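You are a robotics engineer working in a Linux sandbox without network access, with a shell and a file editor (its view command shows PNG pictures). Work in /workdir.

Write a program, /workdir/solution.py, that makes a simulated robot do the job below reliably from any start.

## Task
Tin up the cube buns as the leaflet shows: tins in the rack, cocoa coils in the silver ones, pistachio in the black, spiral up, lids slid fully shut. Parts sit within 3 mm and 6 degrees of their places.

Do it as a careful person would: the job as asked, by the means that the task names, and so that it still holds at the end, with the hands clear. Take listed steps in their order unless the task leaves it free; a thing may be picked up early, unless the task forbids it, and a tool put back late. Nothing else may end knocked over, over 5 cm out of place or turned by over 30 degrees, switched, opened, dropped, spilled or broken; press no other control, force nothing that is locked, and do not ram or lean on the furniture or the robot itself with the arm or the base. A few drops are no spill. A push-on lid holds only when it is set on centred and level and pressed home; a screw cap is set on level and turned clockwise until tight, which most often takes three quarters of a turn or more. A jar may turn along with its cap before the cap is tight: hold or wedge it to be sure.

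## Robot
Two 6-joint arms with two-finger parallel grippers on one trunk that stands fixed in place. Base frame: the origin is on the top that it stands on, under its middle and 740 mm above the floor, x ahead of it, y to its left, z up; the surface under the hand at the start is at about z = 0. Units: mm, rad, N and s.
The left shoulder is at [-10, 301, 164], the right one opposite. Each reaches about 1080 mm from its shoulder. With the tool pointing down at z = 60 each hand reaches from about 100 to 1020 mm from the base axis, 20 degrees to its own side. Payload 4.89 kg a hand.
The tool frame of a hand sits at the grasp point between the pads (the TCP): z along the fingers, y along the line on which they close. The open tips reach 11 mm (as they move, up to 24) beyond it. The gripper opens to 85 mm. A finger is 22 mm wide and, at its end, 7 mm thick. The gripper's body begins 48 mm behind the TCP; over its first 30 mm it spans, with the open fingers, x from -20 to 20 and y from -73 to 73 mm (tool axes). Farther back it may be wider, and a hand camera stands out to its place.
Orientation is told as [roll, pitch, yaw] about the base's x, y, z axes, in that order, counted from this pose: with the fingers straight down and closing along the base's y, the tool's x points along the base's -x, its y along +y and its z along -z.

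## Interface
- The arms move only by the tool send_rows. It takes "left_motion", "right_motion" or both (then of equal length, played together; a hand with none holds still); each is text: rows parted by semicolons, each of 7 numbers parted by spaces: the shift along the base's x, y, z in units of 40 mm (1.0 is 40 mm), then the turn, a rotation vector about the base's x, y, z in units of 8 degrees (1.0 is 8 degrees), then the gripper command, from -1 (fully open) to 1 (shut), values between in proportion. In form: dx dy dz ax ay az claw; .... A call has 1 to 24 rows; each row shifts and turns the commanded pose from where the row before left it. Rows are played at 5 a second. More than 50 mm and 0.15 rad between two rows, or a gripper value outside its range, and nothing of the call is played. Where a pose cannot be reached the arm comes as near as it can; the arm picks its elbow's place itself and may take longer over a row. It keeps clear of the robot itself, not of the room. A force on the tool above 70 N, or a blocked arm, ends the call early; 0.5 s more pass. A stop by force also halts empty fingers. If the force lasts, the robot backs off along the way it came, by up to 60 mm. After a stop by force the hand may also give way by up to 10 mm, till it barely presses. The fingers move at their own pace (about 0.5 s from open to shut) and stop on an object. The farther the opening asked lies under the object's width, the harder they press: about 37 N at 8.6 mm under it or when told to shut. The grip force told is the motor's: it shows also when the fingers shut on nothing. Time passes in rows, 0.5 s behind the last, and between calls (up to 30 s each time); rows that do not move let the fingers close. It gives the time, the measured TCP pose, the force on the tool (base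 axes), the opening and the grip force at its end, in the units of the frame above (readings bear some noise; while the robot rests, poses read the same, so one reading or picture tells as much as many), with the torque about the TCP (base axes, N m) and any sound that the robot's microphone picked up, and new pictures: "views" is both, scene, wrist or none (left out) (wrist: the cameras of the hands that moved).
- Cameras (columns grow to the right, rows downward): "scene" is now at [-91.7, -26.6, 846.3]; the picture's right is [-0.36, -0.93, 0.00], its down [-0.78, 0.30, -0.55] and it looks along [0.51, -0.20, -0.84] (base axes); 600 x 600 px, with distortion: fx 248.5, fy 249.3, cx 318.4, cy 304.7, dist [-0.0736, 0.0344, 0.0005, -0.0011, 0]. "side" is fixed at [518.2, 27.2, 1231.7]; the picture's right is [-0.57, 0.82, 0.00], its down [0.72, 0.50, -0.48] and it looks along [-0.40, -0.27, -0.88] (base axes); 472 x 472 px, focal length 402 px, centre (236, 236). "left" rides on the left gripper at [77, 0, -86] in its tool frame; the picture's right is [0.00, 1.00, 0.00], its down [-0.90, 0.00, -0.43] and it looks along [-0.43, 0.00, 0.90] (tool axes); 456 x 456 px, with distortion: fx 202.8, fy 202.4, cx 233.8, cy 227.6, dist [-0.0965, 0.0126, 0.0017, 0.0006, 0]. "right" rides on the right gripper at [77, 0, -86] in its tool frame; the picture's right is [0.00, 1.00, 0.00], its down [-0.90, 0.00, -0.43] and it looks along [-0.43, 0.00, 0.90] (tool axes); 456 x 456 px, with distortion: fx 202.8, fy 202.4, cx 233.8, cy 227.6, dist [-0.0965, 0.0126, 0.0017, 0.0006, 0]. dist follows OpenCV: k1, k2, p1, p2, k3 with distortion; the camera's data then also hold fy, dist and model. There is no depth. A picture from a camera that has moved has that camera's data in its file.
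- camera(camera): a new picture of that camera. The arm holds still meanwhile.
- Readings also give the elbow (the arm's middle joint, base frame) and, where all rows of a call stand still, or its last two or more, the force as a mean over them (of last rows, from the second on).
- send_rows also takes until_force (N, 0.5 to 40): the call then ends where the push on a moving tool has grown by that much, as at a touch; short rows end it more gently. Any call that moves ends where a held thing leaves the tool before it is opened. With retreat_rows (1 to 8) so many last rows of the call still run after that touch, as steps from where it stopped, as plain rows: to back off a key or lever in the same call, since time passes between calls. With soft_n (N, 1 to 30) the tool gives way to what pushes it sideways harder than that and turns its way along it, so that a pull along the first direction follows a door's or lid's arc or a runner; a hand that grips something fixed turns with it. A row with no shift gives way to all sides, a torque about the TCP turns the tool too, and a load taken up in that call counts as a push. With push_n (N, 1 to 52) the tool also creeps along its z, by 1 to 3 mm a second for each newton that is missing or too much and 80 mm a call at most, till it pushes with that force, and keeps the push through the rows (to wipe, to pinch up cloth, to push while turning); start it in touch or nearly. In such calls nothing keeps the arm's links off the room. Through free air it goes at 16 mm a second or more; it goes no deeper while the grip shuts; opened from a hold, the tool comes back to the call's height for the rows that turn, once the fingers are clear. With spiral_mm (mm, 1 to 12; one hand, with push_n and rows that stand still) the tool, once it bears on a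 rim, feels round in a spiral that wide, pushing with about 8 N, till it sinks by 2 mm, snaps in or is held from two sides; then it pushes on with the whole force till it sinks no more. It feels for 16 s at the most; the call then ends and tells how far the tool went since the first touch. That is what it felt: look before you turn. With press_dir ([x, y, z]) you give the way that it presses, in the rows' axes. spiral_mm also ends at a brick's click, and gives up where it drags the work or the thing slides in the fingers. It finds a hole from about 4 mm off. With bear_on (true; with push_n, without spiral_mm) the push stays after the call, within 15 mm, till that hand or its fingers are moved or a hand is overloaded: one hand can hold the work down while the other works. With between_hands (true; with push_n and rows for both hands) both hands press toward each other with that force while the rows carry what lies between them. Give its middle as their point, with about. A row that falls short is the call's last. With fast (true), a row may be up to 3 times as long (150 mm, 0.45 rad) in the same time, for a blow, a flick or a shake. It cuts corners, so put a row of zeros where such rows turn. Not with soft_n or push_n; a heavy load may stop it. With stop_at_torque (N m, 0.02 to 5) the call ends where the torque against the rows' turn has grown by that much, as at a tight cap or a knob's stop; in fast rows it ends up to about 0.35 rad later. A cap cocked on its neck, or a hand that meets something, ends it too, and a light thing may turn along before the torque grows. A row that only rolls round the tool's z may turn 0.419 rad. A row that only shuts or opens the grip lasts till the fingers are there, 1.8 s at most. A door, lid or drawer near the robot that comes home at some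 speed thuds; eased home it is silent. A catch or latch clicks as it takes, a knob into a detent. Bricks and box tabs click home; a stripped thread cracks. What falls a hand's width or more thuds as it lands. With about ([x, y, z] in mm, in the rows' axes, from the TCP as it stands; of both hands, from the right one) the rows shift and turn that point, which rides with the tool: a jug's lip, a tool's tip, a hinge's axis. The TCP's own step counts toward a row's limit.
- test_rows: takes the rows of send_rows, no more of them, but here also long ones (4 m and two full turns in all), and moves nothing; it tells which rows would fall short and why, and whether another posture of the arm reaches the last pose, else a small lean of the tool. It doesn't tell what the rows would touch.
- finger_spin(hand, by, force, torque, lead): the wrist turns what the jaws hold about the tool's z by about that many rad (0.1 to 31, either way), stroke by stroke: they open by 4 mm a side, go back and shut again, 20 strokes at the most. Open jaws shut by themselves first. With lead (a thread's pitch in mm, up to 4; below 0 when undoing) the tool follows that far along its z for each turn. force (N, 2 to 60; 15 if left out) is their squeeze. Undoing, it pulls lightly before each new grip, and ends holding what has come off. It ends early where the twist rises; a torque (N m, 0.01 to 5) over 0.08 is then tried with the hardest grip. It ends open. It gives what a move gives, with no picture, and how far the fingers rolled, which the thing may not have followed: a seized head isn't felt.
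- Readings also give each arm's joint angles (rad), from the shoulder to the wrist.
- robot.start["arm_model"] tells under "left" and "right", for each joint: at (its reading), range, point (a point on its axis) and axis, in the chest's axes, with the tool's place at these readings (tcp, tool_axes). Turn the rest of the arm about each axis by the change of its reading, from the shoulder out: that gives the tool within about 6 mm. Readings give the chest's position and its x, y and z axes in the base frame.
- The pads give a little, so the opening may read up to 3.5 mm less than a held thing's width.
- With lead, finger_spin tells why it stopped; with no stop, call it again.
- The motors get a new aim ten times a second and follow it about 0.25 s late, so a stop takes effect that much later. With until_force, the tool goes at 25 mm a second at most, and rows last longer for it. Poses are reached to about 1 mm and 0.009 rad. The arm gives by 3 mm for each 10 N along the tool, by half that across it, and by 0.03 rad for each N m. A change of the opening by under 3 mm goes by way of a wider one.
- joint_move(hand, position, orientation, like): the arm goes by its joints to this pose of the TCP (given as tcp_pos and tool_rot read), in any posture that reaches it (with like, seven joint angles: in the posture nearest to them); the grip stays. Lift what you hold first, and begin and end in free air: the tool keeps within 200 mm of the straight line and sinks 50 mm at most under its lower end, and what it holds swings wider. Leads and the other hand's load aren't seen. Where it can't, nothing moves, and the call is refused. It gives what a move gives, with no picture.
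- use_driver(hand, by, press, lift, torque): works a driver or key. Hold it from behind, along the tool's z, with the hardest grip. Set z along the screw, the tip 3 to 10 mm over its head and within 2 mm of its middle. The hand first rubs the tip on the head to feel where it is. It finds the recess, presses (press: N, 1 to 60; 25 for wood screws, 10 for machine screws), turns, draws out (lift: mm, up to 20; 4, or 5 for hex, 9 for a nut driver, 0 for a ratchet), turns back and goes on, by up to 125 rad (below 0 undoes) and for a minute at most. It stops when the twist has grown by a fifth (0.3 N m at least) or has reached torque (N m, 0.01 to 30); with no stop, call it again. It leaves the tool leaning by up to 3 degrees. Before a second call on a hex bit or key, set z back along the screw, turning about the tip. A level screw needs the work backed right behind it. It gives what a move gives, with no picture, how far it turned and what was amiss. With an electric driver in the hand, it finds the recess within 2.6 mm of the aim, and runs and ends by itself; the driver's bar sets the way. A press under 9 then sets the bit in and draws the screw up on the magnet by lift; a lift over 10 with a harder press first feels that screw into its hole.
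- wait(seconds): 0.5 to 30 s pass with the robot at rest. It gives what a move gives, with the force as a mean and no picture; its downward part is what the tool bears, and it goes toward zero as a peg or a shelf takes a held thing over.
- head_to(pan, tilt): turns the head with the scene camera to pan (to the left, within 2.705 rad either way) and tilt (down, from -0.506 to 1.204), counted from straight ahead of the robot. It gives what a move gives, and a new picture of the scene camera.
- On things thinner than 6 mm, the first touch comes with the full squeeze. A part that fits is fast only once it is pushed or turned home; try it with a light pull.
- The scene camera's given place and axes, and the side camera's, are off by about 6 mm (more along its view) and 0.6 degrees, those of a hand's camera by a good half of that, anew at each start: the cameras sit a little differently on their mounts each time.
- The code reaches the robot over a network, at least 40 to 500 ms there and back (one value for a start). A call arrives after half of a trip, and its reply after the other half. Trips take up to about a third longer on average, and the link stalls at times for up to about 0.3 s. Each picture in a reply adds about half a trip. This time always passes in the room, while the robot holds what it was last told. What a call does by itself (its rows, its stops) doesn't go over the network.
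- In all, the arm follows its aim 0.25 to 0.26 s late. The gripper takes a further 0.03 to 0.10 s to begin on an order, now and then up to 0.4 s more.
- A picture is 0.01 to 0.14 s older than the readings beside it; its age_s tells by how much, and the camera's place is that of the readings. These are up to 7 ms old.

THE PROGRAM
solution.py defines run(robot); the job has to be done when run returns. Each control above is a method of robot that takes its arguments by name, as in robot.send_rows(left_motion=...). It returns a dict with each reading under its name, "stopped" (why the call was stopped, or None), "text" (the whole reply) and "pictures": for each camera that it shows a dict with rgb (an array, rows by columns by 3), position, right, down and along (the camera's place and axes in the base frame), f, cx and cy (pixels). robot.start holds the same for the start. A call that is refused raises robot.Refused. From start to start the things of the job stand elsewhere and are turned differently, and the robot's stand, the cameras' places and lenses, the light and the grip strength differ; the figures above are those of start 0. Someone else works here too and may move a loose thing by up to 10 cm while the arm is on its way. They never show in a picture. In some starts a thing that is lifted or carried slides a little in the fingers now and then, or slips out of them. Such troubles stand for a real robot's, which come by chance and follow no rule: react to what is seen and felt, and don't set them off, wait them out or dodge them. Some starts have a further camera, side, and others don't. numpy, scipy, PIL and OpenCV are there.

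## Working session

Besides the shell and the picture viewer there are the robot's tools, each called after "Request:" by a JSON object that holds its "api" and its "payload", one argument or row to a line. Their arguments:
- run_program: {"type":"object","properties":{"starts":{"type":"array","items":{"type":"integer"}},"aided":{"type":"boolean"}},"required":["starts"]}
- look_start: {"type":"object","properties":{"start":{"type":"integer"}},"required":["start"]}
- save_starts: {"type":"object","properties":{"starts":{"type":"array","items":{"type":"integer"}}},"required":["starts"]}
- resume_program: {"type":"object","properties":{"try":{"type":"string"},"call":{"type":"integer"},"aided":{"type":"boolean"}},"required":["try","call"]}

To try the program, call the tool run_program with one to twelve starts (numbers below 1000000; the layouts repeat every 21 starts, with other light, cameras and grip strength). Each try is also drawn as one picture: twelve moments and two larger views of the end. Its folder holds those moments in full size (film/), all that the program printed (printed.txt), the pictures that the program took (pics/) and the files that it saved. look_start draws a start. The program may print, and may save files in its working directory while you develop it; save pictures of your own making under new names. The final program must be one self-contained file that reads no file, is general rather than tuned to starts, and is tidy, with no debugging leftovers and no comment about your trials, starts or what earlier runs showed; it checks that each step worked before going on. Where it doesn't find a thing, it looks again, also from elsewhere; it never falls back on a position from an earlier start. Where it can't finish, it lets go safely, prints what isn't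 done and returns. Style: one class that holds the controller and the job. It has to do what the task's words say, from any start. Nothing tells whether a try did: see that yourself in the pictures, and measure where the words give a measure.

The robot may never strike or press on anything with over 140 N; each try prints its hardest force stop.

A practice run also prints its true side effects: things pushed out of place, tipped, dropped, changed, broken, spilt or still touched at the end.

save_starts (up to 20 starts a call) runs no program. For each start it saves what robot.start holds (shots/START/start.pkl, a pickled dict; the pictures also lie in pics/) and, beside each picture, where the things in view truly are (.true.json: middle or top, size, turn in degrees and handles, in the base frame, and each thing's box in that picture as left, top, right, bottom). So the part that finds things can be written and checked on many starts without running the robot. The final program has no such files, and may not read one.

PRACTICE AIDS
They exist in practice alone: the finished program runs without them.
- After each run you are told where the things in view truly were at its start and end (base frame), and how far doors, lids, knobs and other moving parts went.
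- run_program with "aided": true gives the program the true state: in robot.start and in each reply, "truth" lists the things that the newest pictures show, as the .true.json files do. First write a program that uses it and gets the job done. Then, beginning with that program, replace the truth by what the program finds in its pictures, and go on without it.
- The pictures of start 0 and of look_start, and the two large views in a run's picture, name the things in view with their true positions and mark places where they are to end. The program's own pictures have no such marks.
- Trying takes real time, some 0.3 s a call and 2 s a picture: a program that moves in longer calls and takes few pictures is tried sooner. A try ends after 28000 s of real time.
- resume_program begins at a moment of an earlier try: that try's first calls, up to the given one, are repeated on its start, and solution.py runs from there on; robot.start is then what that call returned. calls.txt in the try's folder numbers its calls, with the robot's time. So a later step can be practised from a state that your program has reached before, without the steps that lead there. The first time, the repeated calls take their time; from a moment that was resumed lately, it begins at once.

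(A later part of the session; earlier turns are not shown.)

```bash
cd /workdir && sed -n 1,420p buns.py
```

```text
"""Tin up the cube buns: four tins into the rack, a dough coil into each, and a lid slid onto each.

All things are found by fitting edge models to the pictures of the hand cameras, which are
calibrated on the rack first. Poses are 4 x 4 matrices in the base frame, in mm; angles are in degrees.
"""
from contextlib import suppress
from itertools import product
from types import SimpleNamespace as Record

import cv2
import numpy as np
from scipy.ndimage import maximum_filter, maximum_filter1d, uniform_filter1d
from scipy.spatial.transform import Rotation


def at(x=0.0, y=0.0, z=0.0, yaw=0.0):
    c, s = np.cos(np.radians(yaw)), np.sin(np.radians(yaw))
    return np.array([[c, -s, 0, x], [s, c, 0, y], [0, 0, 1, z], [0, 0, 0, 1.0]])


def turned(x=0.0, y=0.0, z=0.0):
    pose = np.eye(4)
    pose[:3, :3] = cv2.Rodrigues(np.radians([x, y, z]).astype(float))[0]
    return pose


def at_height(pose, z):
    return at(z=z - pose[2, 3]) @ pose


def apply(pose, points):
    return np.asarray(points) @ pose[:3, :3].T + pose[:3, 3]


def inverse(pose):
    return np.linalg.inv(pose)


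def size(vectors):
    return np.linalg.norm(vectors, axis=-1)


def wrap(angle, period=360.0):
    return (angle + period / 2) % period - period / 2


def split(pose):
    """Lean (a level rotation vector) and yaw of a pose."""
    x, y, z = pose[:3, 2]
    towards = np.arctan2(y, x)
    lean = np.degrees(np.arctan2(np.hypot(x, y), z)) * np.array([-np.sin(towards), np.cos(towards), 0])
    flat = turned(*-lean) @ pose
    return lean, np.degrees(np.arctan2(flat[1, 0], flat[0, 0]))


def tilt(pose):
    return np.degrees(np.arccos(np.clip(pose[2, 2], -1, 1)))


def change(start, end):
    """Shift and rotation vector from one pose to another."""
    return end[:3, 3] - start[:3, 3], Rotation.from_matrix(end[:3, :3] @ start[:3, :3].T).as_rotvec(degrees=True)


def about(point, turn):
    return at(*point) @ turn @ at(*-np.asarray(point))


def corners(*boxes):
    return np.array([corner for box in boxes for corner in product(*zip(*box))], float)


def ring(z, *quadrant, x=0.0, y=0.0):
    """Closed level outline, mirrored from the corners of one quadrant."""
    half = list(quadrant) + [(-a, b) for a, b in quadrant[::-1]]
    return [(x + a, y + b, z) for a, b in half + [(-a, -b) for a, b in half] + half[:1]]


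def pieces(step, *lines):
    """Middles and half lengths of the short pieces that make up some polylines."""
    found = []
    for line in map(np.array, lines):
        for a, b in zip(line, line[1:]):
            count = int(round(size(b - a) / step))
            found += [(a + (b - a) * (k + 0.5) / count, (b - a) / count / 2) for k in range(count)]
    return np.array(found).transpose(1, 0, 2)


def walls(inner, outer, low, high, x=0.0, y=0.0):
    sides = ((inner, outer), (-outer, -inner))
    return ([((x + a, y - outer, low), (x + b, y + outer, high)) for a, b in sides]
            + [((x - outer, y + a, low), (x + outer, y + b, high)) for a, b in sides])


# The robot
HANDS = ("left", "right")
SIDE = {"left": 1, "right": -1}
DOWN = np.diag([-1.0, 1.0, -1.0, 1.0])
UP = np.array([0, 0, 1.0])
OPEN = 85.0
LOST = "the held thing left the tool"
WRIST, WRIST_LINK, WRIST_OFFSET, WRIST_RADIUS = 242.0, 100.0, 133.0, 62.0
SHOULDER = [((-58, -58, 0), (58, 58, 230)), ((0, -60, 104), (205, 60, 226))]
SURVEY = ((270, 720, 30), (450, 600, 0), (450, 380, 0), (450, 130, 0), (430, -120, 0), (330, -330, 0), (210, -130, 0), (210, 110, 0))
RACK_VIEWS = ((-90, 40, 90), (90, 40, 90), (60, 9, 0), (-60, 9, 180), (0, -10, 40), (0, -10, 140))
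ABOVE_ALL, NEAR_BASE = 310.0, 180.0

# The things. Sort 0 is silver or cocoa, sort 1 is black or pistachio; the slots take them in turn.
KINDS = ("tin", "coil", "lid")
SLOTS = [at(x, 9, 3) for x in (-132, -44, 44, 132)]
RIM, FLOOR, LID_FOOT, LID_START = 56.0, 4.0, 51.0, -49.0
POURING, LEAFLET_DEPTH = 125.0, 195.0
COIL_RADIUS, COIL_HEIGHT, COIL_SHOULDER, SPIRAL_PITCH, SPIRAL_HEIGHT = 21.2, 27.1, 4.2, 9.3, 26.4
MIDDLE = {"tin": (0, 0, 28), "coil": (0, 0, 13.5), "lid": (0, -4, 4), "rack": (0, 0, 12), "leaflet": (0, 0, 0)}
EDGES = {
    "tin": pieces(9, ring(56.1, (32, 20.3), (27, 27.7)), ring(56.1, (25.5, 23.5), (23.5, 25.5)), ring(5, (24.4, 24.4)),
                  ring(1.5, (27.9, 25.5), (25.5, 27.9))),
    "tin's corners": pieces(9, *([(x, y, 3), (x, y, 51)] for x, y in product((-27.7, 27.7), repeat=2))),
    "lid": pieces(8, ring(6.8, (34.9, 29), y=-2.5), [(-34.9, 26.5, 6.8), (-34.9, 31.8, 9.2), (34.9, 31.8, 9.2), (34.9, 26.5, 6.8)],
                  *([(x, -31.5, 0), (x, 23, 0)] for x in (-34.8, 34.8)), [(-16, -28.5, 7.6), (16, -28.5, 7.6)],
                  *([(-16, y, 7), (-16, y, 24.7), (16, y, 24.7), (16, y, 7)] for y in (-31.2, -28.7))),
    "rack": pieces(14, ring(3.3, (179.5, 46.5)), *(ring(z, (a, b), (b, a), x=slot[0, 3], y=slot[1, 3]) for slot in SLOTS
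                                                   for z, a, b in ((28.3, 31.1, 27), (3.3, 29.15, 26)))),
    "leaflet": pieces(25, ring(0, (210, 148.5), y=148.5)),
}
OPAQUE = {
    "tin": walls(25.8, 27.8, 1, 56) + [((-27, -27, 1), (27, 27, 4)), ((26, -22, 54), (32, 22, 56)), ((-32, -22, 54), (-26, 22, 56))],
    "coil": [((-19, -10, 0), (19, 10, 26)), ((-10, -19, 0), (10, 19, 26)), ((-15, -15, 0), (15, 15, 26))],
    "lid": [((-35, -31.5, 5), (35, 27, 6.8)), ((-16, -31.5, 5), (16, -28.5, 25)),
            ((33, -31.5, 0), (35, 23, 6)), ((-35, -31.5, 0), (-33, 23, 6))],
    "rack": [box for slot in SLOTS for box in walls(29.2, 31.1, 3, 28, *slot[:2, 3])],
}
BULK = {
    "tin": [((-32, -28, 0), (32, 28, 56))],
    "coil": [((-21, -9, 0), (21, 9, 27)), ((-9, -21, 0), (9, 21, 27)), ((-16, -16, 0), (16, 16, 27))],
    "lid": [((-35, -31.5, 0), (35, 31.5, 9)), ((-16, -31.5, 0), (16, -28.5, 25))],
    "rack": [((-180, -47, 0), (180, 47, 3)), ((-164, -23, 0), (164, 41, 29))],
    "leaflet": [((-210, 0, -150), (210, 297, 0))],
    "wall": [((0, -2000, 0), (500, 2000, 2000))],
    "pole": [((-50, -48, 0), (48, 48, 55)), ((-110, -27, 92), (73, 27, 112)), ((-60, -25, 0), (15, 25, 500))],
    "base": [((-72, -45, 0), (72, 45, 60)), ((-45, -72, 0), (45, 72, 60)), ((-56, -56, 0), (56, 56, 230))],
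}
# The ways in which a thing can lie, the usual one first, each with the turns about the vertical to try.
RESTS = {
    "tin": [(at(), np.arange(0, 180, 7.5)), (turned(x=180), np.arange(0, 180, 7.5)),
            (turned(x=90), np.arange(0, 360, 7.5)), (turned(y=86), np.arange(0, 360, 7.5))],
    "coil": [(at(), [0]), (turned(x=90), np.arange(0, 180, 12))],
    "lid": [(at(), np.arange(0, 360, 7.5)), (turned(x=194), np.arange(0, 360, 7.5)), (turned(x=90), np.arange(0, 360, 7.5))],
    "rack": [(at(), np.arange(-120, -60, 1.5))],
    "leaflet": [(turned(x=63.1), np.arange(-110, -70, 1.0))],
}
# A tin that has tumbled looks much the same after these turns.
CUBE_TURNS = [turned(*face) @ at(yaw=yaw) for face in ((0, 0), (180, 0), (90, 0), (-90, 0), (0, 90), (0, -90)) for yaw in (0, 90)]
# The ways in which a part can lean on something else.
LEANS = {kind: [(turned(*angle * np.array(axis)), np.arange(0, 360, 7.5)) for angle in angles for axis in axes]
         for kind, angles, axes in (("tin", (35, 60, 120, 150), ((1, 0), (0, 1))), ("coil", (25, 50), ((1, 0),)),
                                    ("lid", (25, 45, 65), ((1, 0), (-1, 0), (0, 1), (0, -1))))}
# The ways to pinch a part that has tumbled: a frame on whose y the fingers close, the width there and a cost.
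PINCHES = {
    "tin": [(at(z=28), 56, 0), (at(z=28, yaw=90), 60, 30)],
    "coil": [(at(z=13.5, yaw=yaw), 42, 0) for yaw in range(0, 180, 15)],
    "lid": [(at(0, -4, 4, 90), 70, 0), (at(0, -20, 4, 90), 70, 40), (at(0, 12, 4, 90), 70, 40), (at(0, -4, 4), 63, 120),
            (at(0, -30, 20), 3, 30), (at(0, 24, 7) @ turned(x=90), 4, 30)],
}

# Fitting: the spread allowed along and about three axes, and the score of a believable fit.
FIXED = (0, 0, 0, 0, 0, 0)
SLIDING = (20, 20, 0, 0, 0, 20)
SHIFTING = (20, 20, 20, 0, 0, 0)
LEVEL = (20, 20, 20, 0, 0, 20)
FREE = (20, 20, 10, 10, 10, 20)
SLIPPING = (6, 1, 6, 0, 0, 0)
SWINGING = (6, 1, 6, 0, 8, 0.5)
MOUNT_PLAY = (3, 3, 6, 0.4, 0.4, 0.4)
GOOD = 0.62
CELL = 2.5


def edges(kind, pose, eye):
    """Edge pieces, in its own frame, of a thing seen from a point."""
    if kind == "tin" and tilt(pose) > 30:
        return np.concatenate([EDGES["tin"], EDGES["tin's corners"]], axis=1)
    if kind != "coil":
        return EDGES[kind]
    eye = apply(inverse(pose), eye)
    spread = np.arccos(min(1, COIL_RADIUS / (size(eye[:2]) + 1e-6)))
    angle = np.arctan2(eye[1], eye[0]) + np.r_[spread, -spread, (np.arange(24) + 0.5) * np.pi / 12]
    flanks, out = np.split(np.stack([np.cos(angle), np.sin(angle), 0 * angle], 1), [2])
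    found = [(flank * COIL_RADIUS + UP * z, UP * 3.2) for flank in flanks for z in (7, 13.5, 20) if spread > 0.9]
    for sign, z in ((-1, COIL_SHOULDER), (1, COIL_HEIGHT - COIL_SHOULDER)):
        rise = -np.arctan((out @ eye - COIL_RADIUS) / (eye[2] - z + 1e-6))[:, None]
        middle = out * (COIL_RADIUS - COIL_SHOULDER * (1 - np.cos(rise))) + UP * (z + COIL_SHOULDER * np.sin(rise))
        keep = sign * rise[:, 0] > 0
        found += zip(middle[keep], 2.7 * np.cross(UP, out)[keep])
    return np.array(found).transpose(1, 0, 2)


def grounded(kind, pose):
    """The pose, raised or lowered till the thing touches the table."""
    return pose if kind == "leaflet" else at(z=-apply(pose, corners(*BULK[kind]))[:, 2].min()) @ pose


def centre(thing):
    return apply(thing.pose, MIDDLE[thing.kind])


def tip_reach(gap):
    return np.interp(gap, [0, 15, 34, 43, 56, 70, 85], [24, 24.6, 23.1, 22.3, 19.9, 16, 10.9])


def finger_boxes(gap):
    """What hides the view of a hand's camera, in the tool frame."""
    tip = tip_reach(gap)
    return [((-22, -75, -75), (22, 75, -54))] + [
        np.sort([(-wide, side * (gap / 2 + inner), tip - far), (wide, side * (gap / 2 + outer), tip - near)], axis=0)
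        for side in (-1, 1) for near, far, wide, inner, outer in ((-1, 38, 11.5, 0.5, 9), (20, 55, 13, 6, 19), (48, 75, 19, 4, 34))]


def hand_points(gap):
    """Points on the outside of the fingers, the gripper and its camera, in the tool frame."""
    tip = tip_reach(gap)
    fingers = [(x * wide, y * (gap / 2 + thick), tip - back) for x in (-1, 0, 1) for y in (-1, 1)
               for back, wide, thick in ((0, 11, 0), (0, 11, 8), (18, 11, 10), (34, 11, 17), (46, 18, 31), (70, 20, 33))]
    body = [(x, y, z) for x, y, _ in ring(0, (42, 17), (17, 42))[1:] for z in (-75, -130, -190)]
    return np.r_[fingers, body, corners(((60, -25, -115), (100, 25, -72)))]


class Baker:
    """Moves the arms, finds the things and does the job. A step that fails raises RuntimeError."""

    def __init__(self, robot):
        self.robot = robot
        self.read = robot.start
        chest = np.array(robot.start["chest position"][:2])
        self.base = {hand: chest + robot.start["arm_model"][hand]["point"][0][:2] for hand in HANDS}
        self.aim = {hand: self.tool(hand) for hand in HANDS}
        self.gap = {hand: OPEN for hand in HANDS}
        self.parked = {hand: False for hand in HANDS}
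        self.rig = {hand: inverse(self.frame(robot.start["pictures"][hand])) @ self.tool(hand) for hand in HANDS}
        self.mount = {hand: at() for hand in HANDS}
        self.sharpness = {hand: 0.55 for hand in HANDS}
        self.hand = HANDS[0]
        self.wall = Record(kind="wall", pose=at(x=650), slot=None)
        self.things = [self.wall, Record(kind="pole", pose=at(), slot=None)]
        self.things += [Record(kind="base", pose=at(*self.base[hand]), slot=None) for hand in HANDS]
        self.rack = None
        self.rack_score = 0.45
        self.rack_lost = False
        self.askew = set()
        self.searches = dict.fromkeys(KINDS, 0)
        self.spots = []
        self.spoiled = []
        self.illusions = []
        self.safe_x = 400.0

    # ---------------------------------------------------------------- Moving

    def tool(self, hand):
        pose = at(*self.read[hand + "_tcp_pos"])
        pose[:3, :3] = Rotation.from_euler("xyz", self.read[hand + "_tool_rot"]).as_matrix()
        return pose @ DOWN

    def width(self):
        return self.read[self.hand + "_gripper_width"]

    def bearing(self, hand, pose):
        """Direction of the arm and distance of its wrist from its base."""
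        x, y = apply(pose, (0, 0, -WRIST))[:2] - self.base[hand]
        radius = np.hypot(x, y)
        return np.degrees(np.arctan2(y, x) + SIDE[hand] * np.arcsin(min(1, WRIST_OFFSET / radius))), radius

    def roll(self, hand, pose):
        return wrap(split(pose @ DOWN)[1] - self.bearing(hand, pose)[0])

    def posed(self, place, lean=(0, 0, 0), roll=0.0):
        pose = at(*place) @ turned(*lean)
        return pose @ at(yaw=self.bearing(self.hand, pose @ DOWN)[0] + roll) @ DOWN

    def rows(self, path, step, turn):
        rows, claw = [], 1 - 2 * self.gap[self.hand] / OPEN
        for start, end in zip([self.aim[self.hand]] + path, path):
            shift, spin = change(start, end)
            count = int(max(1, np.ceil(size(shift) / step), np.ceil(size(spin) / turn)))
            rows += [" ".join(f"{value:.5f}" for value in (*shift / count / 40, *spin / count / 8, claw))] * count
        return rows

    def follow(self, *path, gap=None, step=48.0, rest=0, **guard):
        """Move the working hand through the poses; returns why the move ended early, if it did."""
        hand, path = self.hand, list(path) or [self.aim[self.hand]]
        if gap is not None:
            self.gap[hand] = float(np.clip(gap, 0, OPEN))
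        rows = self.rows(path + path[-1:] * rest, step, 8.3)
        self.parked[hand] = False
        for first in range(0, len(rows), 24):
            self.read = self.robot.send_rows(**{hand + "_motion": ";".join(rows[first:first + 24])}, **guard)
            why = self.read["stopped"] or next((key for key in self.read if "out of reach" in key), None)
            if why or "push_n" in guard:
                self.aim[hand] = self.tool(hand)
                if why and LOST in why:
                    raise RuntimeError(LOST)
                return why
        shift, spin = change(path[-1], self.tool(hand))
        trust = 1.0 if size(shift) > 12 else 0.25
        self.aim[hand] = at(*shift * trust) @ about(path[-1][:3, 3], turned(*spin * trust)) @ path[-1]
        return "the hand fell short" if size(shift) > 12 else None

    def go(self, *path, **how):
        why = self.follow(*path, **how)
        if why:
            raise RuntimeError(why)

    def shift(self, x=0.0, y=0.0, z=0.0, **how):
        return self.follow(at(x, y, z) @ self.aim[self.hand], **how)

    def settle(self, *path, within=0.8):
        """Bring the measured pose, not just the aim, to the end of a path; a touch ends it."""
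        why = self.follow(*path, until_force=7)
        for _ in range(4):
            miss = change(self.tool(self.hand), path[-1])[0]
            if why or size(miss) < within:
                break
            why = self.shift(*0.7 * miss, until_force=7)
        return why

    def ascent(self, pose, height):
        """Poses from a pose up to a height: straight up, but outward where the arm would meet its own base."""
        rise, out = max(0, height - pose[2, 3]), pose[:2, 3] - self.base[self.hand]
        extra = min(NEAR_BASE - size(out), rise - 30)
        return [at(z=30) @ pose, at(*out / size(out) * extra, rise) @ pose] if extra > 0 else [at(z=rise) @ pose]

    def rise(self, height):
        """Lift the hand; where the robot's own body is in the way, it steps aside first."""
        start = self.aim[self.hand]
        for distance, yaw in [(0, 0), *product((25, 60), range(0, 360, 45))]:
            aside = at(*distance * at(yaw=yaw)[:2, 0]) @ start
            path = self.ascent(aside, height)
            clear = not distance or self.room(apply(aside, hand_points(self.width()))).min() > 5
            if clear and self.possible([aside, at(z=(path[-1] - aside)[2, 3] / 3) @ aside] + path[-1:]):
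                with suppress(RuntimeError):
                    if distance:
                        self.follow(aside, until_force=6)
                    self.follow(*path)
                return

    def track(self, start, end):
        """Way-points in the plane that bend round the arms' bases and the camera's pole."""
        along = np.linspace(0, size(end - start), int(size(end - start) / 10) + 2)
        points = np.linspace(start, end, len(along))
        for middle, radius in [(self.base[h], 300 if h == self.hand else 220) for h in HANDS] + [(np.zeros(2), 190)]:
            far = size(points - middle) + 1e-6
            wanted = np.minimum(radius, np.minimum(far[0] + along, far[-1] + along[-1] - along))
            points = middle + (points - middle) * (np.maximum(far, wanted) / far)[:, None]
        return points

    def drawn_in(self, pose):
        """The pose, drawn back till hand and wrist can pass the leaflets."""
        front = max(pose[0, 3], apply(pose, (0, 0, -WRIST))[0] - 60)
        return pose if pose[2, 3] > ABOVE_ALL - 10 else at(x=min(0, self.safe_x - front)) @ pose

    def route(self, goal, height):
        """Poses up to the height, across in front of the leaflets and down to the goal; higher where a load tilts."""
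        hand, start = self.hand, self.aim[self.hand]
        path, descent = self.ascent(start, height), self.ascent(goal, height)[::-1]
        shift, turn = change(path[-1], descent[0])
        if size(shift) > 130 or size(turn) > 20:
            a, b = self.drawn_in(path[-1]), self.drawn_in(descent[0])
            path.append(a)
            points = self.track(a[:2, 3], b[:2, 3])
            along = np.r_[0, np.cumsum(size(np.diff(points, axis=0)) + 1e-6)]
            leans, rolls = [split(pose @ DOWN)[0] for pose in (a, b)], [self.roll(hand, pose) for pose in (a, b)]
            swing = np.hypot(rolls[1] - rolls[0] + self.bearing(hand, b)[0] - self.bearing(hand, a)[0], size(leans[1] - leans[0]))
            for t in np.linspace(0, 1, int(max(along[-1] / 44, swing / 7.5)) + 2)[1:]:
                place = [np.interp(t * along[-1], along, points[:, k]) for k in (0, 1)] + [a[2, 3] + t * (b[2, 3] - a[2, 3])]
                pose = self.posed(place, leans[0] + t * (leans[1] - leans[0]), rolls[0] + t * (rolls[1] - rolls[0]))
                dip = min(tilt(pose @ inverse(a)), tilt(pose @ inverse(b)), 45)
                path.append(at(z=dip) @ pose)
        path += descent + [goal]
        return [pose for pose, before in zip(path, [start] + path) if not np.allclose(pose, before, atol=1e-3)] or [goal]

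    def travel(self, goal, height=0.0, **how):
        """Go to a pose in free air; where the arm cuts a bend short, go on from there."""
        for skipped in range(4):
            why = self.follow(*self.route(goal, height)[skipped:] or [goal], **how)
            if not why or self.read["stopped"] or size(self.read[self.hand + "_contact_force"]) > 10:
                break
        if why:
            raise RuntimeError(why)

    def possible(self, poses):
        """Whether the robot says that the working hand can get to all these poses."""
        with suppress(self.robot.Refused):
            reply = self.robot.test_rows(**{self.hand + "_motion": ";".join(self.rows(poses, 4000, 180))})
            return "fall short" not in reply["text"]
        return False

    def reachable(self, goal, height=0.0):
        """Whether the working hand can get to a pose from the height over it, with some play to all sides."""
        *between, top = self.ascent(goal, height)
        path = self.route(top, height)
        path = [path[i] for i in np.unique(np.linspace(0, len(path) - 1, 11).round().astype(int))]
        middle = between[0] if between else at(z=(top - goal)[2, 3] / 2) @ goal
        return self.possible(path + [at(x, y, z) @ pose for pose, z in ((top, 4), (middle, 0), (goal, -4))
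                                     for x, y in ((8, 0), (0, 8), (-8, 0), (0, -8))])

    def swung(self, angle):
        return self.posed((*self.base[self.hand] + 380 * at(yaw=SIDE[self.hand] * angle)[:2, 0], ABOVE_ALL + 20))

    def use(self, hand):
        """Swing the other arm round to the back and this one to the front."""
        self.hand = other = HANDS[hand == "left"]
        if not self.parked[other]:
            x, y = self.aim[other][:2, 3] - self.base[other]
            angle = np.clip(np.degrees(np.arctan2(SIDE[other] * y, x)), -40, 146)
            self.travel(self.swung(angle), 110, gap=OPEN)
            self.go(*map(self.swung, np.linspace(angle, 146, int((146 - angle) / 7) + 2)[1:]))
            self.parked[other] = True
        self.hand = hand
        if self.parked[hand]:
            self.go(*map(self.swung, np.linspace(146, 0, 22)[1:]))
```

```bash
cd /workdir && sed -n 420,760p buns.py
```

```text
    # ---------------------------------------------------------------- Seeing

    def frame(self, picture):
        frame = at(*picture["position"])
        frame[:3, :3] = Rotation.from_matrix(np.transpose([picture[axis] for axis in ("right", "down", "along")])).as_matrix()
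        return frame

    def look(self):
        """A view from the working hand's camera."""
        picture = self.robot.camera(camera=self.hand)["pictures"][self.hand]
        frame, image = self.frame(picture), cv2.GaussianBlur(np.ascontiguousarray(picture["rgb"]), (0, 0), 0.6)
        shoulder = at(*self.base[self.hand], yaw=self.bearing(self.hand, self.tool(self.hand))[0] - 90 * SIDE[self.hand])
        view = Record(hand=self.hand, frame=frame, tool=frame @ self.rig[self.hand], image=image, fingers=finger_boxes(self.width()),
                      shoulder=shoulder,
                      focal=np.array([picture["f"], picture["fy"]]), centre=np.array([picture["cx"], picture["cy"]]),
                      dist=picture["dist"], table=np.median(image[:240:4, ::4], (0, 1)) + 4,
                      clear=np.pad(np.ones(np.subtract(image.shape[:2], 10), np.uint8), 5))
        for box in view.fingers:
            cv2.fillConvexPoly(view.clear, cv2.convexHull(self.pixels(view, apply(view.tool, corners(box))).round().astype(np.int32)), 0)
        return view

    def camera(self, view):
        return view.frame @ self.mount[view.hand]

    def eye(self, view):
        return self.camera(view)[:3, 3]

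    def pixels(self, view, points):
        local = apply(inverse(self.camera(view)).astype(points.dtype), points)
        x, y = (np.clip(local[..., k] / np.maximum(local[..., 2], 1), -3, 3) for k in (0, 1))
        k1, k2, p1, p2 = map(float, view.dist[:4])
        square = np.minimum(x * x + y * y, 3)
        scale = 1 + square * (k1 + square * k2) + 2 * (p1 * y + p2 * x)
        return np.stack([x * scale + p2 * square, y * scale + p1 * square], -1) * view.focal + view.centre

    def sample(self, picture, pixels):
        flat = pixels.reshape(-1, pixels.shape[-2], 2).astype(np.float32)
        return cv2.remap(picture, flat, None, cv2.INTER_LINEAR).reshape(pixels.shape[:-1] + picture.shape[2:])

    def unhidden(self, eye, points, pose, boxes):
        """Which points can be seen from the eye past the boxes of a thing in this pose."""
        back, boxes = inverse(pose), np.reshape(boxes, (-1, 2, 3))
        start = apply(back, points)[:, None]
        ray = apply(back, eye) - start + 1e-9
        a, b = (boxes[:, 0] + 0.3 - start) / ray, (boxes[:, 1] - 0.3 - start) / ray
        return ~(np.maximum(np.minimum(a, b).max(-1), 0) < np.minimum(np.maximum(a, b).min(-1), 1)).any(1)

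    def shows(self, view, points, thing):
        """Which of a thing's points a view shows."""
        pixels = self.pixels(view, points)
        keep = ((pixels > 5) & (pixels < np.subtract(view.image.shape[1::-1], 6))).all(1)
        near = [t for t in self.things if t is not thing and t.kind in OPAQUE
                and size((t.pose - thing.pose)[:2, 3]) < (220 if "rack" in (t.kind, thing.kind) else 110)]
        if thing.kind in OPAQUE and thing.kind != "coil":
            near.append(thing)
        for pose, boxes in [(view.tool, view.fingers), (view.shoulder, SHOULDER)] + [(t.pose, OPAQUE[t.kind]) for t in near]:
            if keep.any():
                keep[keep] = self.unhidden(self.eye(view), points[keep], pose, boxes)
        return keep

    def visible(self, thing, view):
        """The edge pieces of a thing that a view shows, in the base frame."""
        middle, half = edges(thing.kind, thing.pose, self.eye(view))
        middle, half = apply(thing.pose, middle), half @ thing.pose[:3, :3].T
        keep = self.shows(view, middle, thing) & (size(self.pixels(view, middle + half) - self.pixels(view, middle - half)) > 1.5)
        return middle[keep], half[keep]

    def contrasts(self, view, middle, half, reach, by_hue):
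        """Offsets and strengths of the picture's edges across some edge pieces, and the pixels that they move for each mm."""
        line = self.pixels(view, middle[:, None] + half[:, None] * np.linspace(-0.8, 0.8, 5)[:, None])
        across = (line[:, -1] - line[:, 0])[:, ::-1] * (1, -1)
        across /= size(across)[:, None]
        slope = np.einsum("nij,nj->ni", self.pixels(view, middle[:, None] + np.eye(3)) - line[:, 2:3], across)
        count = int(reach * size(slope).max() / 0.7) + 7
        steps = np.arange(-count, count + 1) * 0.7
        colour = self.sample(view.image, line[:, :, None] + across[:, None, None] * steps[:, None]).mean(1, dtype=np.float32)
        rise, around = np.gradient(colour, 0.7, axis=1), uniform_filter1d(colour, 7, axis=1) + 1
        if by_hue:
            rise = 1.7 * rise - around * ((rise * around).sum(2) / size(around) ** 2)[..., None]
        rise = size(rise)
        floor = 0.05 * (size(around) + 30) + 0.25 * maximum_filter1d(rise, 9, axis=1)
        left, here, right = rise[:, :-2], rise[:, 1:-1], rise[:, 2:]
        strength = ((here > left) & (here >= right)) * here ** 2 / (here ** 2 + floor[:, 1:-1] ** 2)
        offset = steps[1:-1] + 0.35 * (right - left) / np.maximum(2 * here - left - right, 1e-6)
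        best = np.argsort(-strength * np.exp(-(steps[1:-1] / steps[-1]) ** 2), axis=1)[:, :7]
        return np.take_along_axis(offset, best, 1), np.take_along_axis(strength, best, 1), slope

    def fit(self, group, views, play, reach=3.0, axes=at(), mount_play=FIXED):
        """Move a group of things as a whole till its edges lie on those in the views; returns how well they do.

        The edges may be off by the reach at first. With some play in the mounts, the cameras are calibrated too."""
        spread, total = np.array(play + mount_play * 2, float), np.zeros(18)
        for width in np.geomspace(reach, 1.0, 3):
            pivot = at(*centre(group[0]) - axes[:3, 3]) @ axes
            rows = []
            for view in views:
                middle, half = np.concatenate([self.visible(thing, view) for thing in group], axis=1)
                if len(middle) > 3:
                    offset, strength, slope = self.contrasts(view, middle, half, 2 * width, group[0].kind == "coil")
                    effect = np.zeros((len(middle), 3, 6))
                    for column, frame, sign in ((0, pivot, 1), (1 + HANDS.index(view.hand), self.camera(view), -1)):
                        local = sign * slope @ frame[:3, :3]
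                        effect[:, column] = np.c_[local, np.radians(np.cross(apply(inverse(frame), middle), local))]
                    rows.append((offset, strength, size(slope), effect.reshape(-1, 18) * spread,
                                 np.full(len(middle), self.sharpness[view.hand])))
            if not rows:
                return 0.0
            offset, strength, scale, effect, usual = map(np.concatenate, zip(*rows))
            step = np.zeros(18)
            for share in np.geomspace(0.7, 0.2, 8):
                blur = np.hypot(0.6, scale * width * share)
                match = strength * np.exp(-0.5 * ((offset - (effect @ step)[:, None]) / blur[:, None]) ** 2)
                weight = match.sum(1) / (match.sum(1) + 0.2) / (2 * blur) ** 2
                target = (match * offset).sum(1) / (match.sum(1) + 1e-9)
                step = np.linalg.solve(effect.T * weight @ effect + np.eye(18), effect.T @ (weight * target) - total)
            total += step
            move, *mounts = (at(*twist[:3]) @ turned(*twist[3:]) for twist in (step * spread).reshape(3, 6))
            for thing in group:
                thing.pose = pivot @ move @ inverse(pivot) @ thing.pose
            for hand, mount in zip(HANDS, mounts):
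                self.mount[hand] = self.mount[hand] @ mount
        return match.max(1).sum() / (usual.sum() + 3)

    def fit_best(self, part, guesses, views, play, doubt, **how):
        """Fit a part from each guess and keep the result that is best when the doubt about its pose is counted."""
        results = []
        for part.pose in guesses:
            results.append((self.fit([part], views, play, **how), part.pose))
        score, part.pose = max(results, key=lambda result: result[0] - doubt(result[1]))
        return score

    def spiral(self, pose, view, span=6):
        """How clearly a view shows a spiral on top of a coil in this pose, and how far off its middle is."""
        x, y = np.mgrid[-16:16.1:0.5, -16:16.1:0.5]
        wave = (np.exp(1j * (2 * np.pi * np.hypot(x, y) / SPIRAL_PITCH + np.arctan2(y, x))) * (np.hypot(x, y) < 16)).astype(np.complex64)
        x, y = np.mgrid[-16 - span:16.1 + span:0.5, -16 - span:16.1 + span:0.5]
        pixels = self.pixels(view, apply(pose, np.dstack([x, y, 0 * x + SPIRAL_HEIGHT])))
        top = np.log(self.sample(view.image, pixels).sum(2, dtype=np.float32) + 20)
        top = np.clip(top - cv2.GaussianBlur(top, (0, 0), 7), -0.3, 0.3)
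        real, imaginary, power = (cv2.matchTemplate(a, b.copy(), cv2.TM_CCORR)
                                  for a, b in ((top, wave.real), (top, wave.imag), (top * top + 0.001, abs(wave))))
        match = np.dstack([real, imaginary]) / np.sqrt(power * abs(wave).sum() / 2)[..., None]
        match = cv2.resize(match, None, fx=5, fy=5, interpolation=cv2.INTER_CUBIC) @ (1, 1j)
        peak = np.unravel_index(abs(match).argmax(), match.shape)
        eccentric = 0.45 * np.exp(1j * (np.angle(match[peak]) - 0.45))
        return abs(match[peak]), np.array(peak) / 10 - 0.2 - span - (eccentric.real, eccentric.imag)

    def spirals(self, coil, pose, views):
        """The spiral's clearness and offset in each view that faces the coil's top."""
        top = apply(pose, [(0, 0, SPIRAL_HEIGHT)])
        return [self.spiral(pose, view) for view in views
                if (self.eye(view) - top[0]) @ pose[:3, 2] > 0.25 * size(self.eye(view) - top[0]) and self.shows(view, top, coil)[0]]

    def orient(self, coil, views):
        """Turn a coil's pose so that its top is where the views show the spiral, or away from a plain end."""
        ends = [coil.pose, coil.pose @ about(MIDDLE["coil"], turned(x=180))]
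        seen = [self.spirals(coil, pose, views) for pose in ends]
        end = int(np.argmax([max([clear for clear, _ in found], default=0.55) for found in seen]))
        coil.pose = ends[end]
        offsets = [offset for clear, offset in seen[end] if clear > 0.55]
        if offsets:
            x, y = np.degrees(np.mean(offsets, 0) / (SPIRAL_HEIGHT - MIDDLE["coil"][2]))
            coil.pose = coil.pose @ about(MIDDLE["coil"], turned(-y, x))

    def locate(self, part, views):
        """Fit a loose part freely; it is taken to be level, or on the table, where that fits about as well."""
        score = self.fit([part], views, FREE, 4)
        if part.kind == "coil":
            self.orient(part, views)
        elif part.kind == "tin" and tilt(part.pose) > 30 and score > 0.6 * GOOD:
            first = part.pose
            self.fit_best(part, [first @ about(MIDDLE["tin"], turn) for turn in CUBE_TURNS], views, FREE,
                          lambda pose: 0.04 * (size(change(first, pose)[1]) > 45))
        level = about(centre(part), turned(*-split(part.pose)[0])) @ part.pose
        nearly_level = tilt(part.pose) < (7 if part.kind == "coil" else 10)
        options = [] if nearly_level and part.kind == "coil" else [(part.pose, SHIFTING, 0)]
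        if nearly_level:
            options += [(level, LEVEL, 0.05)] + [(at_height(level, 0), SLIDING, 0.12)] * int(level[2, 3] < 4)
        results = []
        for part.pose, play, favour in options:
            results.append((self.fit([part], views, play, 2), favour, part.pose))
        score, _, part.pose = max(results, key=lambda result: result[0] + result[1])
        return score

    def believable(self, part):
        """The score that a part's fit has to reach; pistachio dough stands out little from wood."""
        return GOOD * (0.8 if (part.kind, part.sort) == ("coil", 1) else 1)

    def tint(self, part, views):
        """The colour of a part's top against that of the table, as logarithms of red, green and blue."""
        spread, z = (4.0, RIM + 1) if part.kind == "tin" else (2.0, 20)
        points = apply(part.pose, [(x * spread, y * spread, z) for x, y in product(range(-5, 6), repeat=2)])
        colours = [np.log((self.sample(view.image, self.pixels(view, points)) + 4.0) / view.table)[self.shows(view, points, part)]
                   for view in views]
        return np.median(np.concatenate(colours + [np.zeros((1, 3))]), axis=0)

    def level_edges(self, views, z, low, shape):
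        """Directions of the edges that the views agree on in a level plane, as doubled angles, and how well it was seen."""
        grid = np.dstack([*(np.indices(shape) * CELL + low[:, None, None]), np.full(shape, z)]).astype(np.float32)
        field, count = np.zeros(shape + (2,), np.float32), np.full(shape, 0.25, np.float32)
        for view in views:
            eye = self.eye(view)
            span = 1.45 * (eye[2] - z)
            box = tuple(slice(*np.clip((eye[k] - low[k] + (-span, span)) / CELL, 0, shape[k]).astype(int)) for k in (0, 1))
            if min(grid[box].shape[:2]) > 3:
                pixels = self.pixels(view, grid[box])
                flat = self.sample(view.image, pixels).astype(np.float32)
                a, b = (cv2.Sobel(flat, -1, k, 1 - k, scale=0.125) for k in (0, 1))
                aa, bb, ab, light = (np.einsum("ijk,ijk->ij", *pair) for pair in ((a, a), (b, b), (a, b), (flat, flat)))
                weight = self.sample(view.clear, pixels) * np.clip(2.5 - 2.5 * size(grid[box][..., :2] - eye[:2]) / span, 0, 1)
                field[box] += np.dstack([bb - aa, -2 * ab]) * (weight / (aa + bb + (0.06 * (np.sqrt(light) + 30)) ** 2))[..., None]
                count[box] += weight
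        return cv2.GaussianBlur(field / count[..., None], (0, 0), 0.7).transpose(2, 0, 1).copy(), count

    def candidates(self, kind, rests, views, low, high, count):
        """For each way to lie, the poses between two corners in which a thing's top edges fit the views best."""
        margin = 90 if kind in ("rack", "leaflet") else 25
        low, inner = np.array(low, float), (np.subtract(high, low) / CELL).astype(int)
        planes, found = {}, []
        for rest, yaws in rests:
            eye = (0.1, 0.1, 900)
            middle, half = edges(kind, rest, eye)
            middle, half = apply(rest, middle), half @ rest[:3, :3].T
            keep = self.unhidden(eye, middle, rest, OPAQUE.get(kind, []) * (kind != "coil"))
            keep &= (abs(half[:, 2]) < 0.5 * size(half)) & (middle[:, 2] < 150)
            middle, half, levels = middle[keep], half[keep], (middle[keep, 2] / 4).round() * 4
            for z in set(levels) - set(planes):
                planes[z] = self.level_edges(views, z, low - margin * CELL, tuple(inner + 2 * margin))[0]
            best, turn = np.full(inner, -1, np.float32), np.zeros(inner)
            for yaw in yaws:
                score = np.zeros(inner, np.float32)
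                cells = (apply(at(yaw=yaw), middle)[:, :2] / CELL).round().astype(int) + margin
                for (i, j), z, angle in zip(cells, levels, 2 * (np.arctan2(half[:, 1], half[:, 0]) + np.radians(yaw))):
                    for plane, share in zip(planes[z], (np.cos(angle), np.sin(angle))):
                        cv2.scaleAdd(plane[i:i + inner[0], j:j + inner[1]], share / len(middle), score, score)
                turn[score > best] = yaw
                best = np.maximum(best, score)
            peaks = sorted(map(tuple, np.argwhere((best == maximum_filter(best, 15)) & (best > 0.1))), key=lambda peak: -best[peak])
            poses = (at(*low + np.multiply(peak, CELL), yaw=turn[peak]) @ rest for peak in peaks[:40])
            found += [pose for pose in poses if kind not in KINDS or self.vacant(kind, pose)][:count]
        return found

    # ---------------------------------------------------------------- Knowing where things are

    def parts(self, kind):
        return [thing for thing in self.things if thing.kind == kind]

    def filling(self, kind, slot):
        return next((part for part in self.parts(kind) if part.slot == slot), None)

    def forget(self, part):
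        self.things = [thing for thing in self.things if thing is not part]

    def room(self, points, skip=()):
        """Distances from the points to the nearest thing but those skipped; negative inside one."""
        boxes = [(t.pose, *box) for t in self.things if not any(t is s for s in skip) for box in BULK[t.kind]]
        poses, low, high = map(np.array, zip(*boxes))
        local = (np.asarray(points) - poses[:, None, :3, 3]) @ poses[:, :3, :3]
        out = np.maximum(low[:, None] - local, local - high[:, None])
        return (size(np.maximum(out, 0)) + np.minimum(out.max(2), 0)).min(0)

    def vacant(self, kind, pose):
        """Whether a part could lie like this without being inside something known."""
        return self.room(apply(pose, 0.7 * corners(*BULK[kind]) + 0.3 * np.array(MIDDLE[kind]))).min() > 0 \
            and self.room([apply(pose, MIDDLE[kind])])[0] > 0

    def nearest(self, views, point, count=6):
        return sorted(views, key=lambda view: size((self.eye(view) - point)[:2]))[:count]

    def look_from(self, poses, height=0.0, count=None):
        """Views from those of the poses that the working hand can get to and that offer a new viewpoint."""
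        views = []
        for pose in poses:
            eye = (pose @ inverse(self.rig[self.hand]))[:3, 3]
            wanted = len(views) != count and all(size(eye - self.eye(view)) > 25 for view in views)
            if wanted and np.isfinite(self.strain(self.hand, pose, OPEN, (), 12)) and self.reachable(pose, height):
                self.travel(pose, height, gap=OPEN)
                views.append(self.look())
        return views

    def look_round(self, point, height, offsets, count):
        """Views with a point at these offsets from the hand, which is turned as little as need be."""
        roll = self.roll(self.hand, self.aim[self.hand])
        rolls = sorted((roll, 0, 60, -60, 130, -130), key=lambda other: abs(other - roll))
        turns = [self.aim[self.hand]] if tilt(self.aim[self.hand] @ DOWN) < 20 else []
        poses = []
        for turn, (x, y) in product(turns + [self.posed((*point[:2], height), roll=roll) for roll in rolls], offsets):
            ahead = at(*point[:2], height, split(turn @ DOWN)[1]) @ at(x, y)
            poses.append(at(*ahead[:3, 3] - turn[:3, 3]) @ turn)
        return self.look_from(poses, min(height, 140), count)

    def look_at_end(self, part):
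        """A view of one end of a part that lies on its side."""
        axis = at(*centre(part)[:2], 120, np.degrees(np.arctan2(*part.pose[1::-1, 2])))
        poses = [axis @ at(yaw=yaw) @ at(x, y) @ DOWN for yaw, x, y in
                 ((0, -70, 0), (180, -70, 0), (90, 77, 135), (90, 77, -135), (270, 77, 135), (270, 77, -135))]
        return self.look_from(sorted(poses, key=lambda pose: size(change(self.aim[self.hand], pose)[1])), 120, 1)

    def survey(self, hand, shift=0.0):
        self.use(hand)
        return self.look_from([at(x - shift, SIDE[hand] * (y - shift), ABOVE_ALL, SIDE[hand] * yaw) @ DOWN for x, y, yaw in SURVEY], ABOVE_ALL)

    def find_leaflets(self, views):
        """Leaflets stand before the back wall, at this station and the next ones; low moves keep in front of them."""
        found = [Record(kind="leaflet", pose=pose, slot=None)
                 for pose in self.candidates("leaflet", RESTS["leaflet"], views, (380, -1100), (640, 1100), 20)]
        scores = [self.fit([leaflet], self.nearest(views, centre(leaflet), 8), SLIDING, 16) for leaflet in found]
        for score, leaflet in sorted(zip(scores, found), key=lambda pair: -pair[0]):
            if score > GOOD and all(size(centre(leaflet) - centre(other)) > 400 for other in self.parts("leaflet")):
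                self.things.append(leaflet)
        if self.parts("leaflet"):
            self.safe_x = min(440, *(apply(t.pose, (x, 0, 0))[0] - 30 for t in self.parts("leaflet") for x in (-210, 210)))
            self.wall.pose = at(x=max(leaflet.pose[0, 3] for leaflet in self.parts("leaflet")) + LEAFLET_DEPTH)

    def assembly(self):
        return [self.rack] + [thing for thing in self.things if thing.slot is not None]

    def move_rack(self, pose):
        move = pose @ inverse(self.rack.pose)
        for thing in self.assembly():
            thing.pose = move @ thing.pose

    def find_rack(self, views):
        """Search the views for the rack and what is in it; returns whether it was found."""
        results = []
        for pose in self.candidates("rack", RESTS["rack"], views, (40, -560), (450, 560), 4):
            if not self.rack:
                self.rack = Record(kind="rack", pose=pose, slot=None)
                self.things.append(self.rack)
            self.move_rack(pose)
            results.append((self.fit(self.assembly(), self.nearest(views, centre(self.rack)), SLIDING, 6), self.rack.pose))
        score, pose = max(results, key=lambda result: result[0], default=(0, None))
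        if results:
            self.move_rack(pose)
        return score > 0.5

    def follow_rack(self, views, within=0.0):
        """Update the rack's place if it has shifted by more than so much; returns whether it is still about there."""
        if sum(len(self.visible(thing, view)[0]) for thing in self.assembly() for view in views) < 40:
            return True
```

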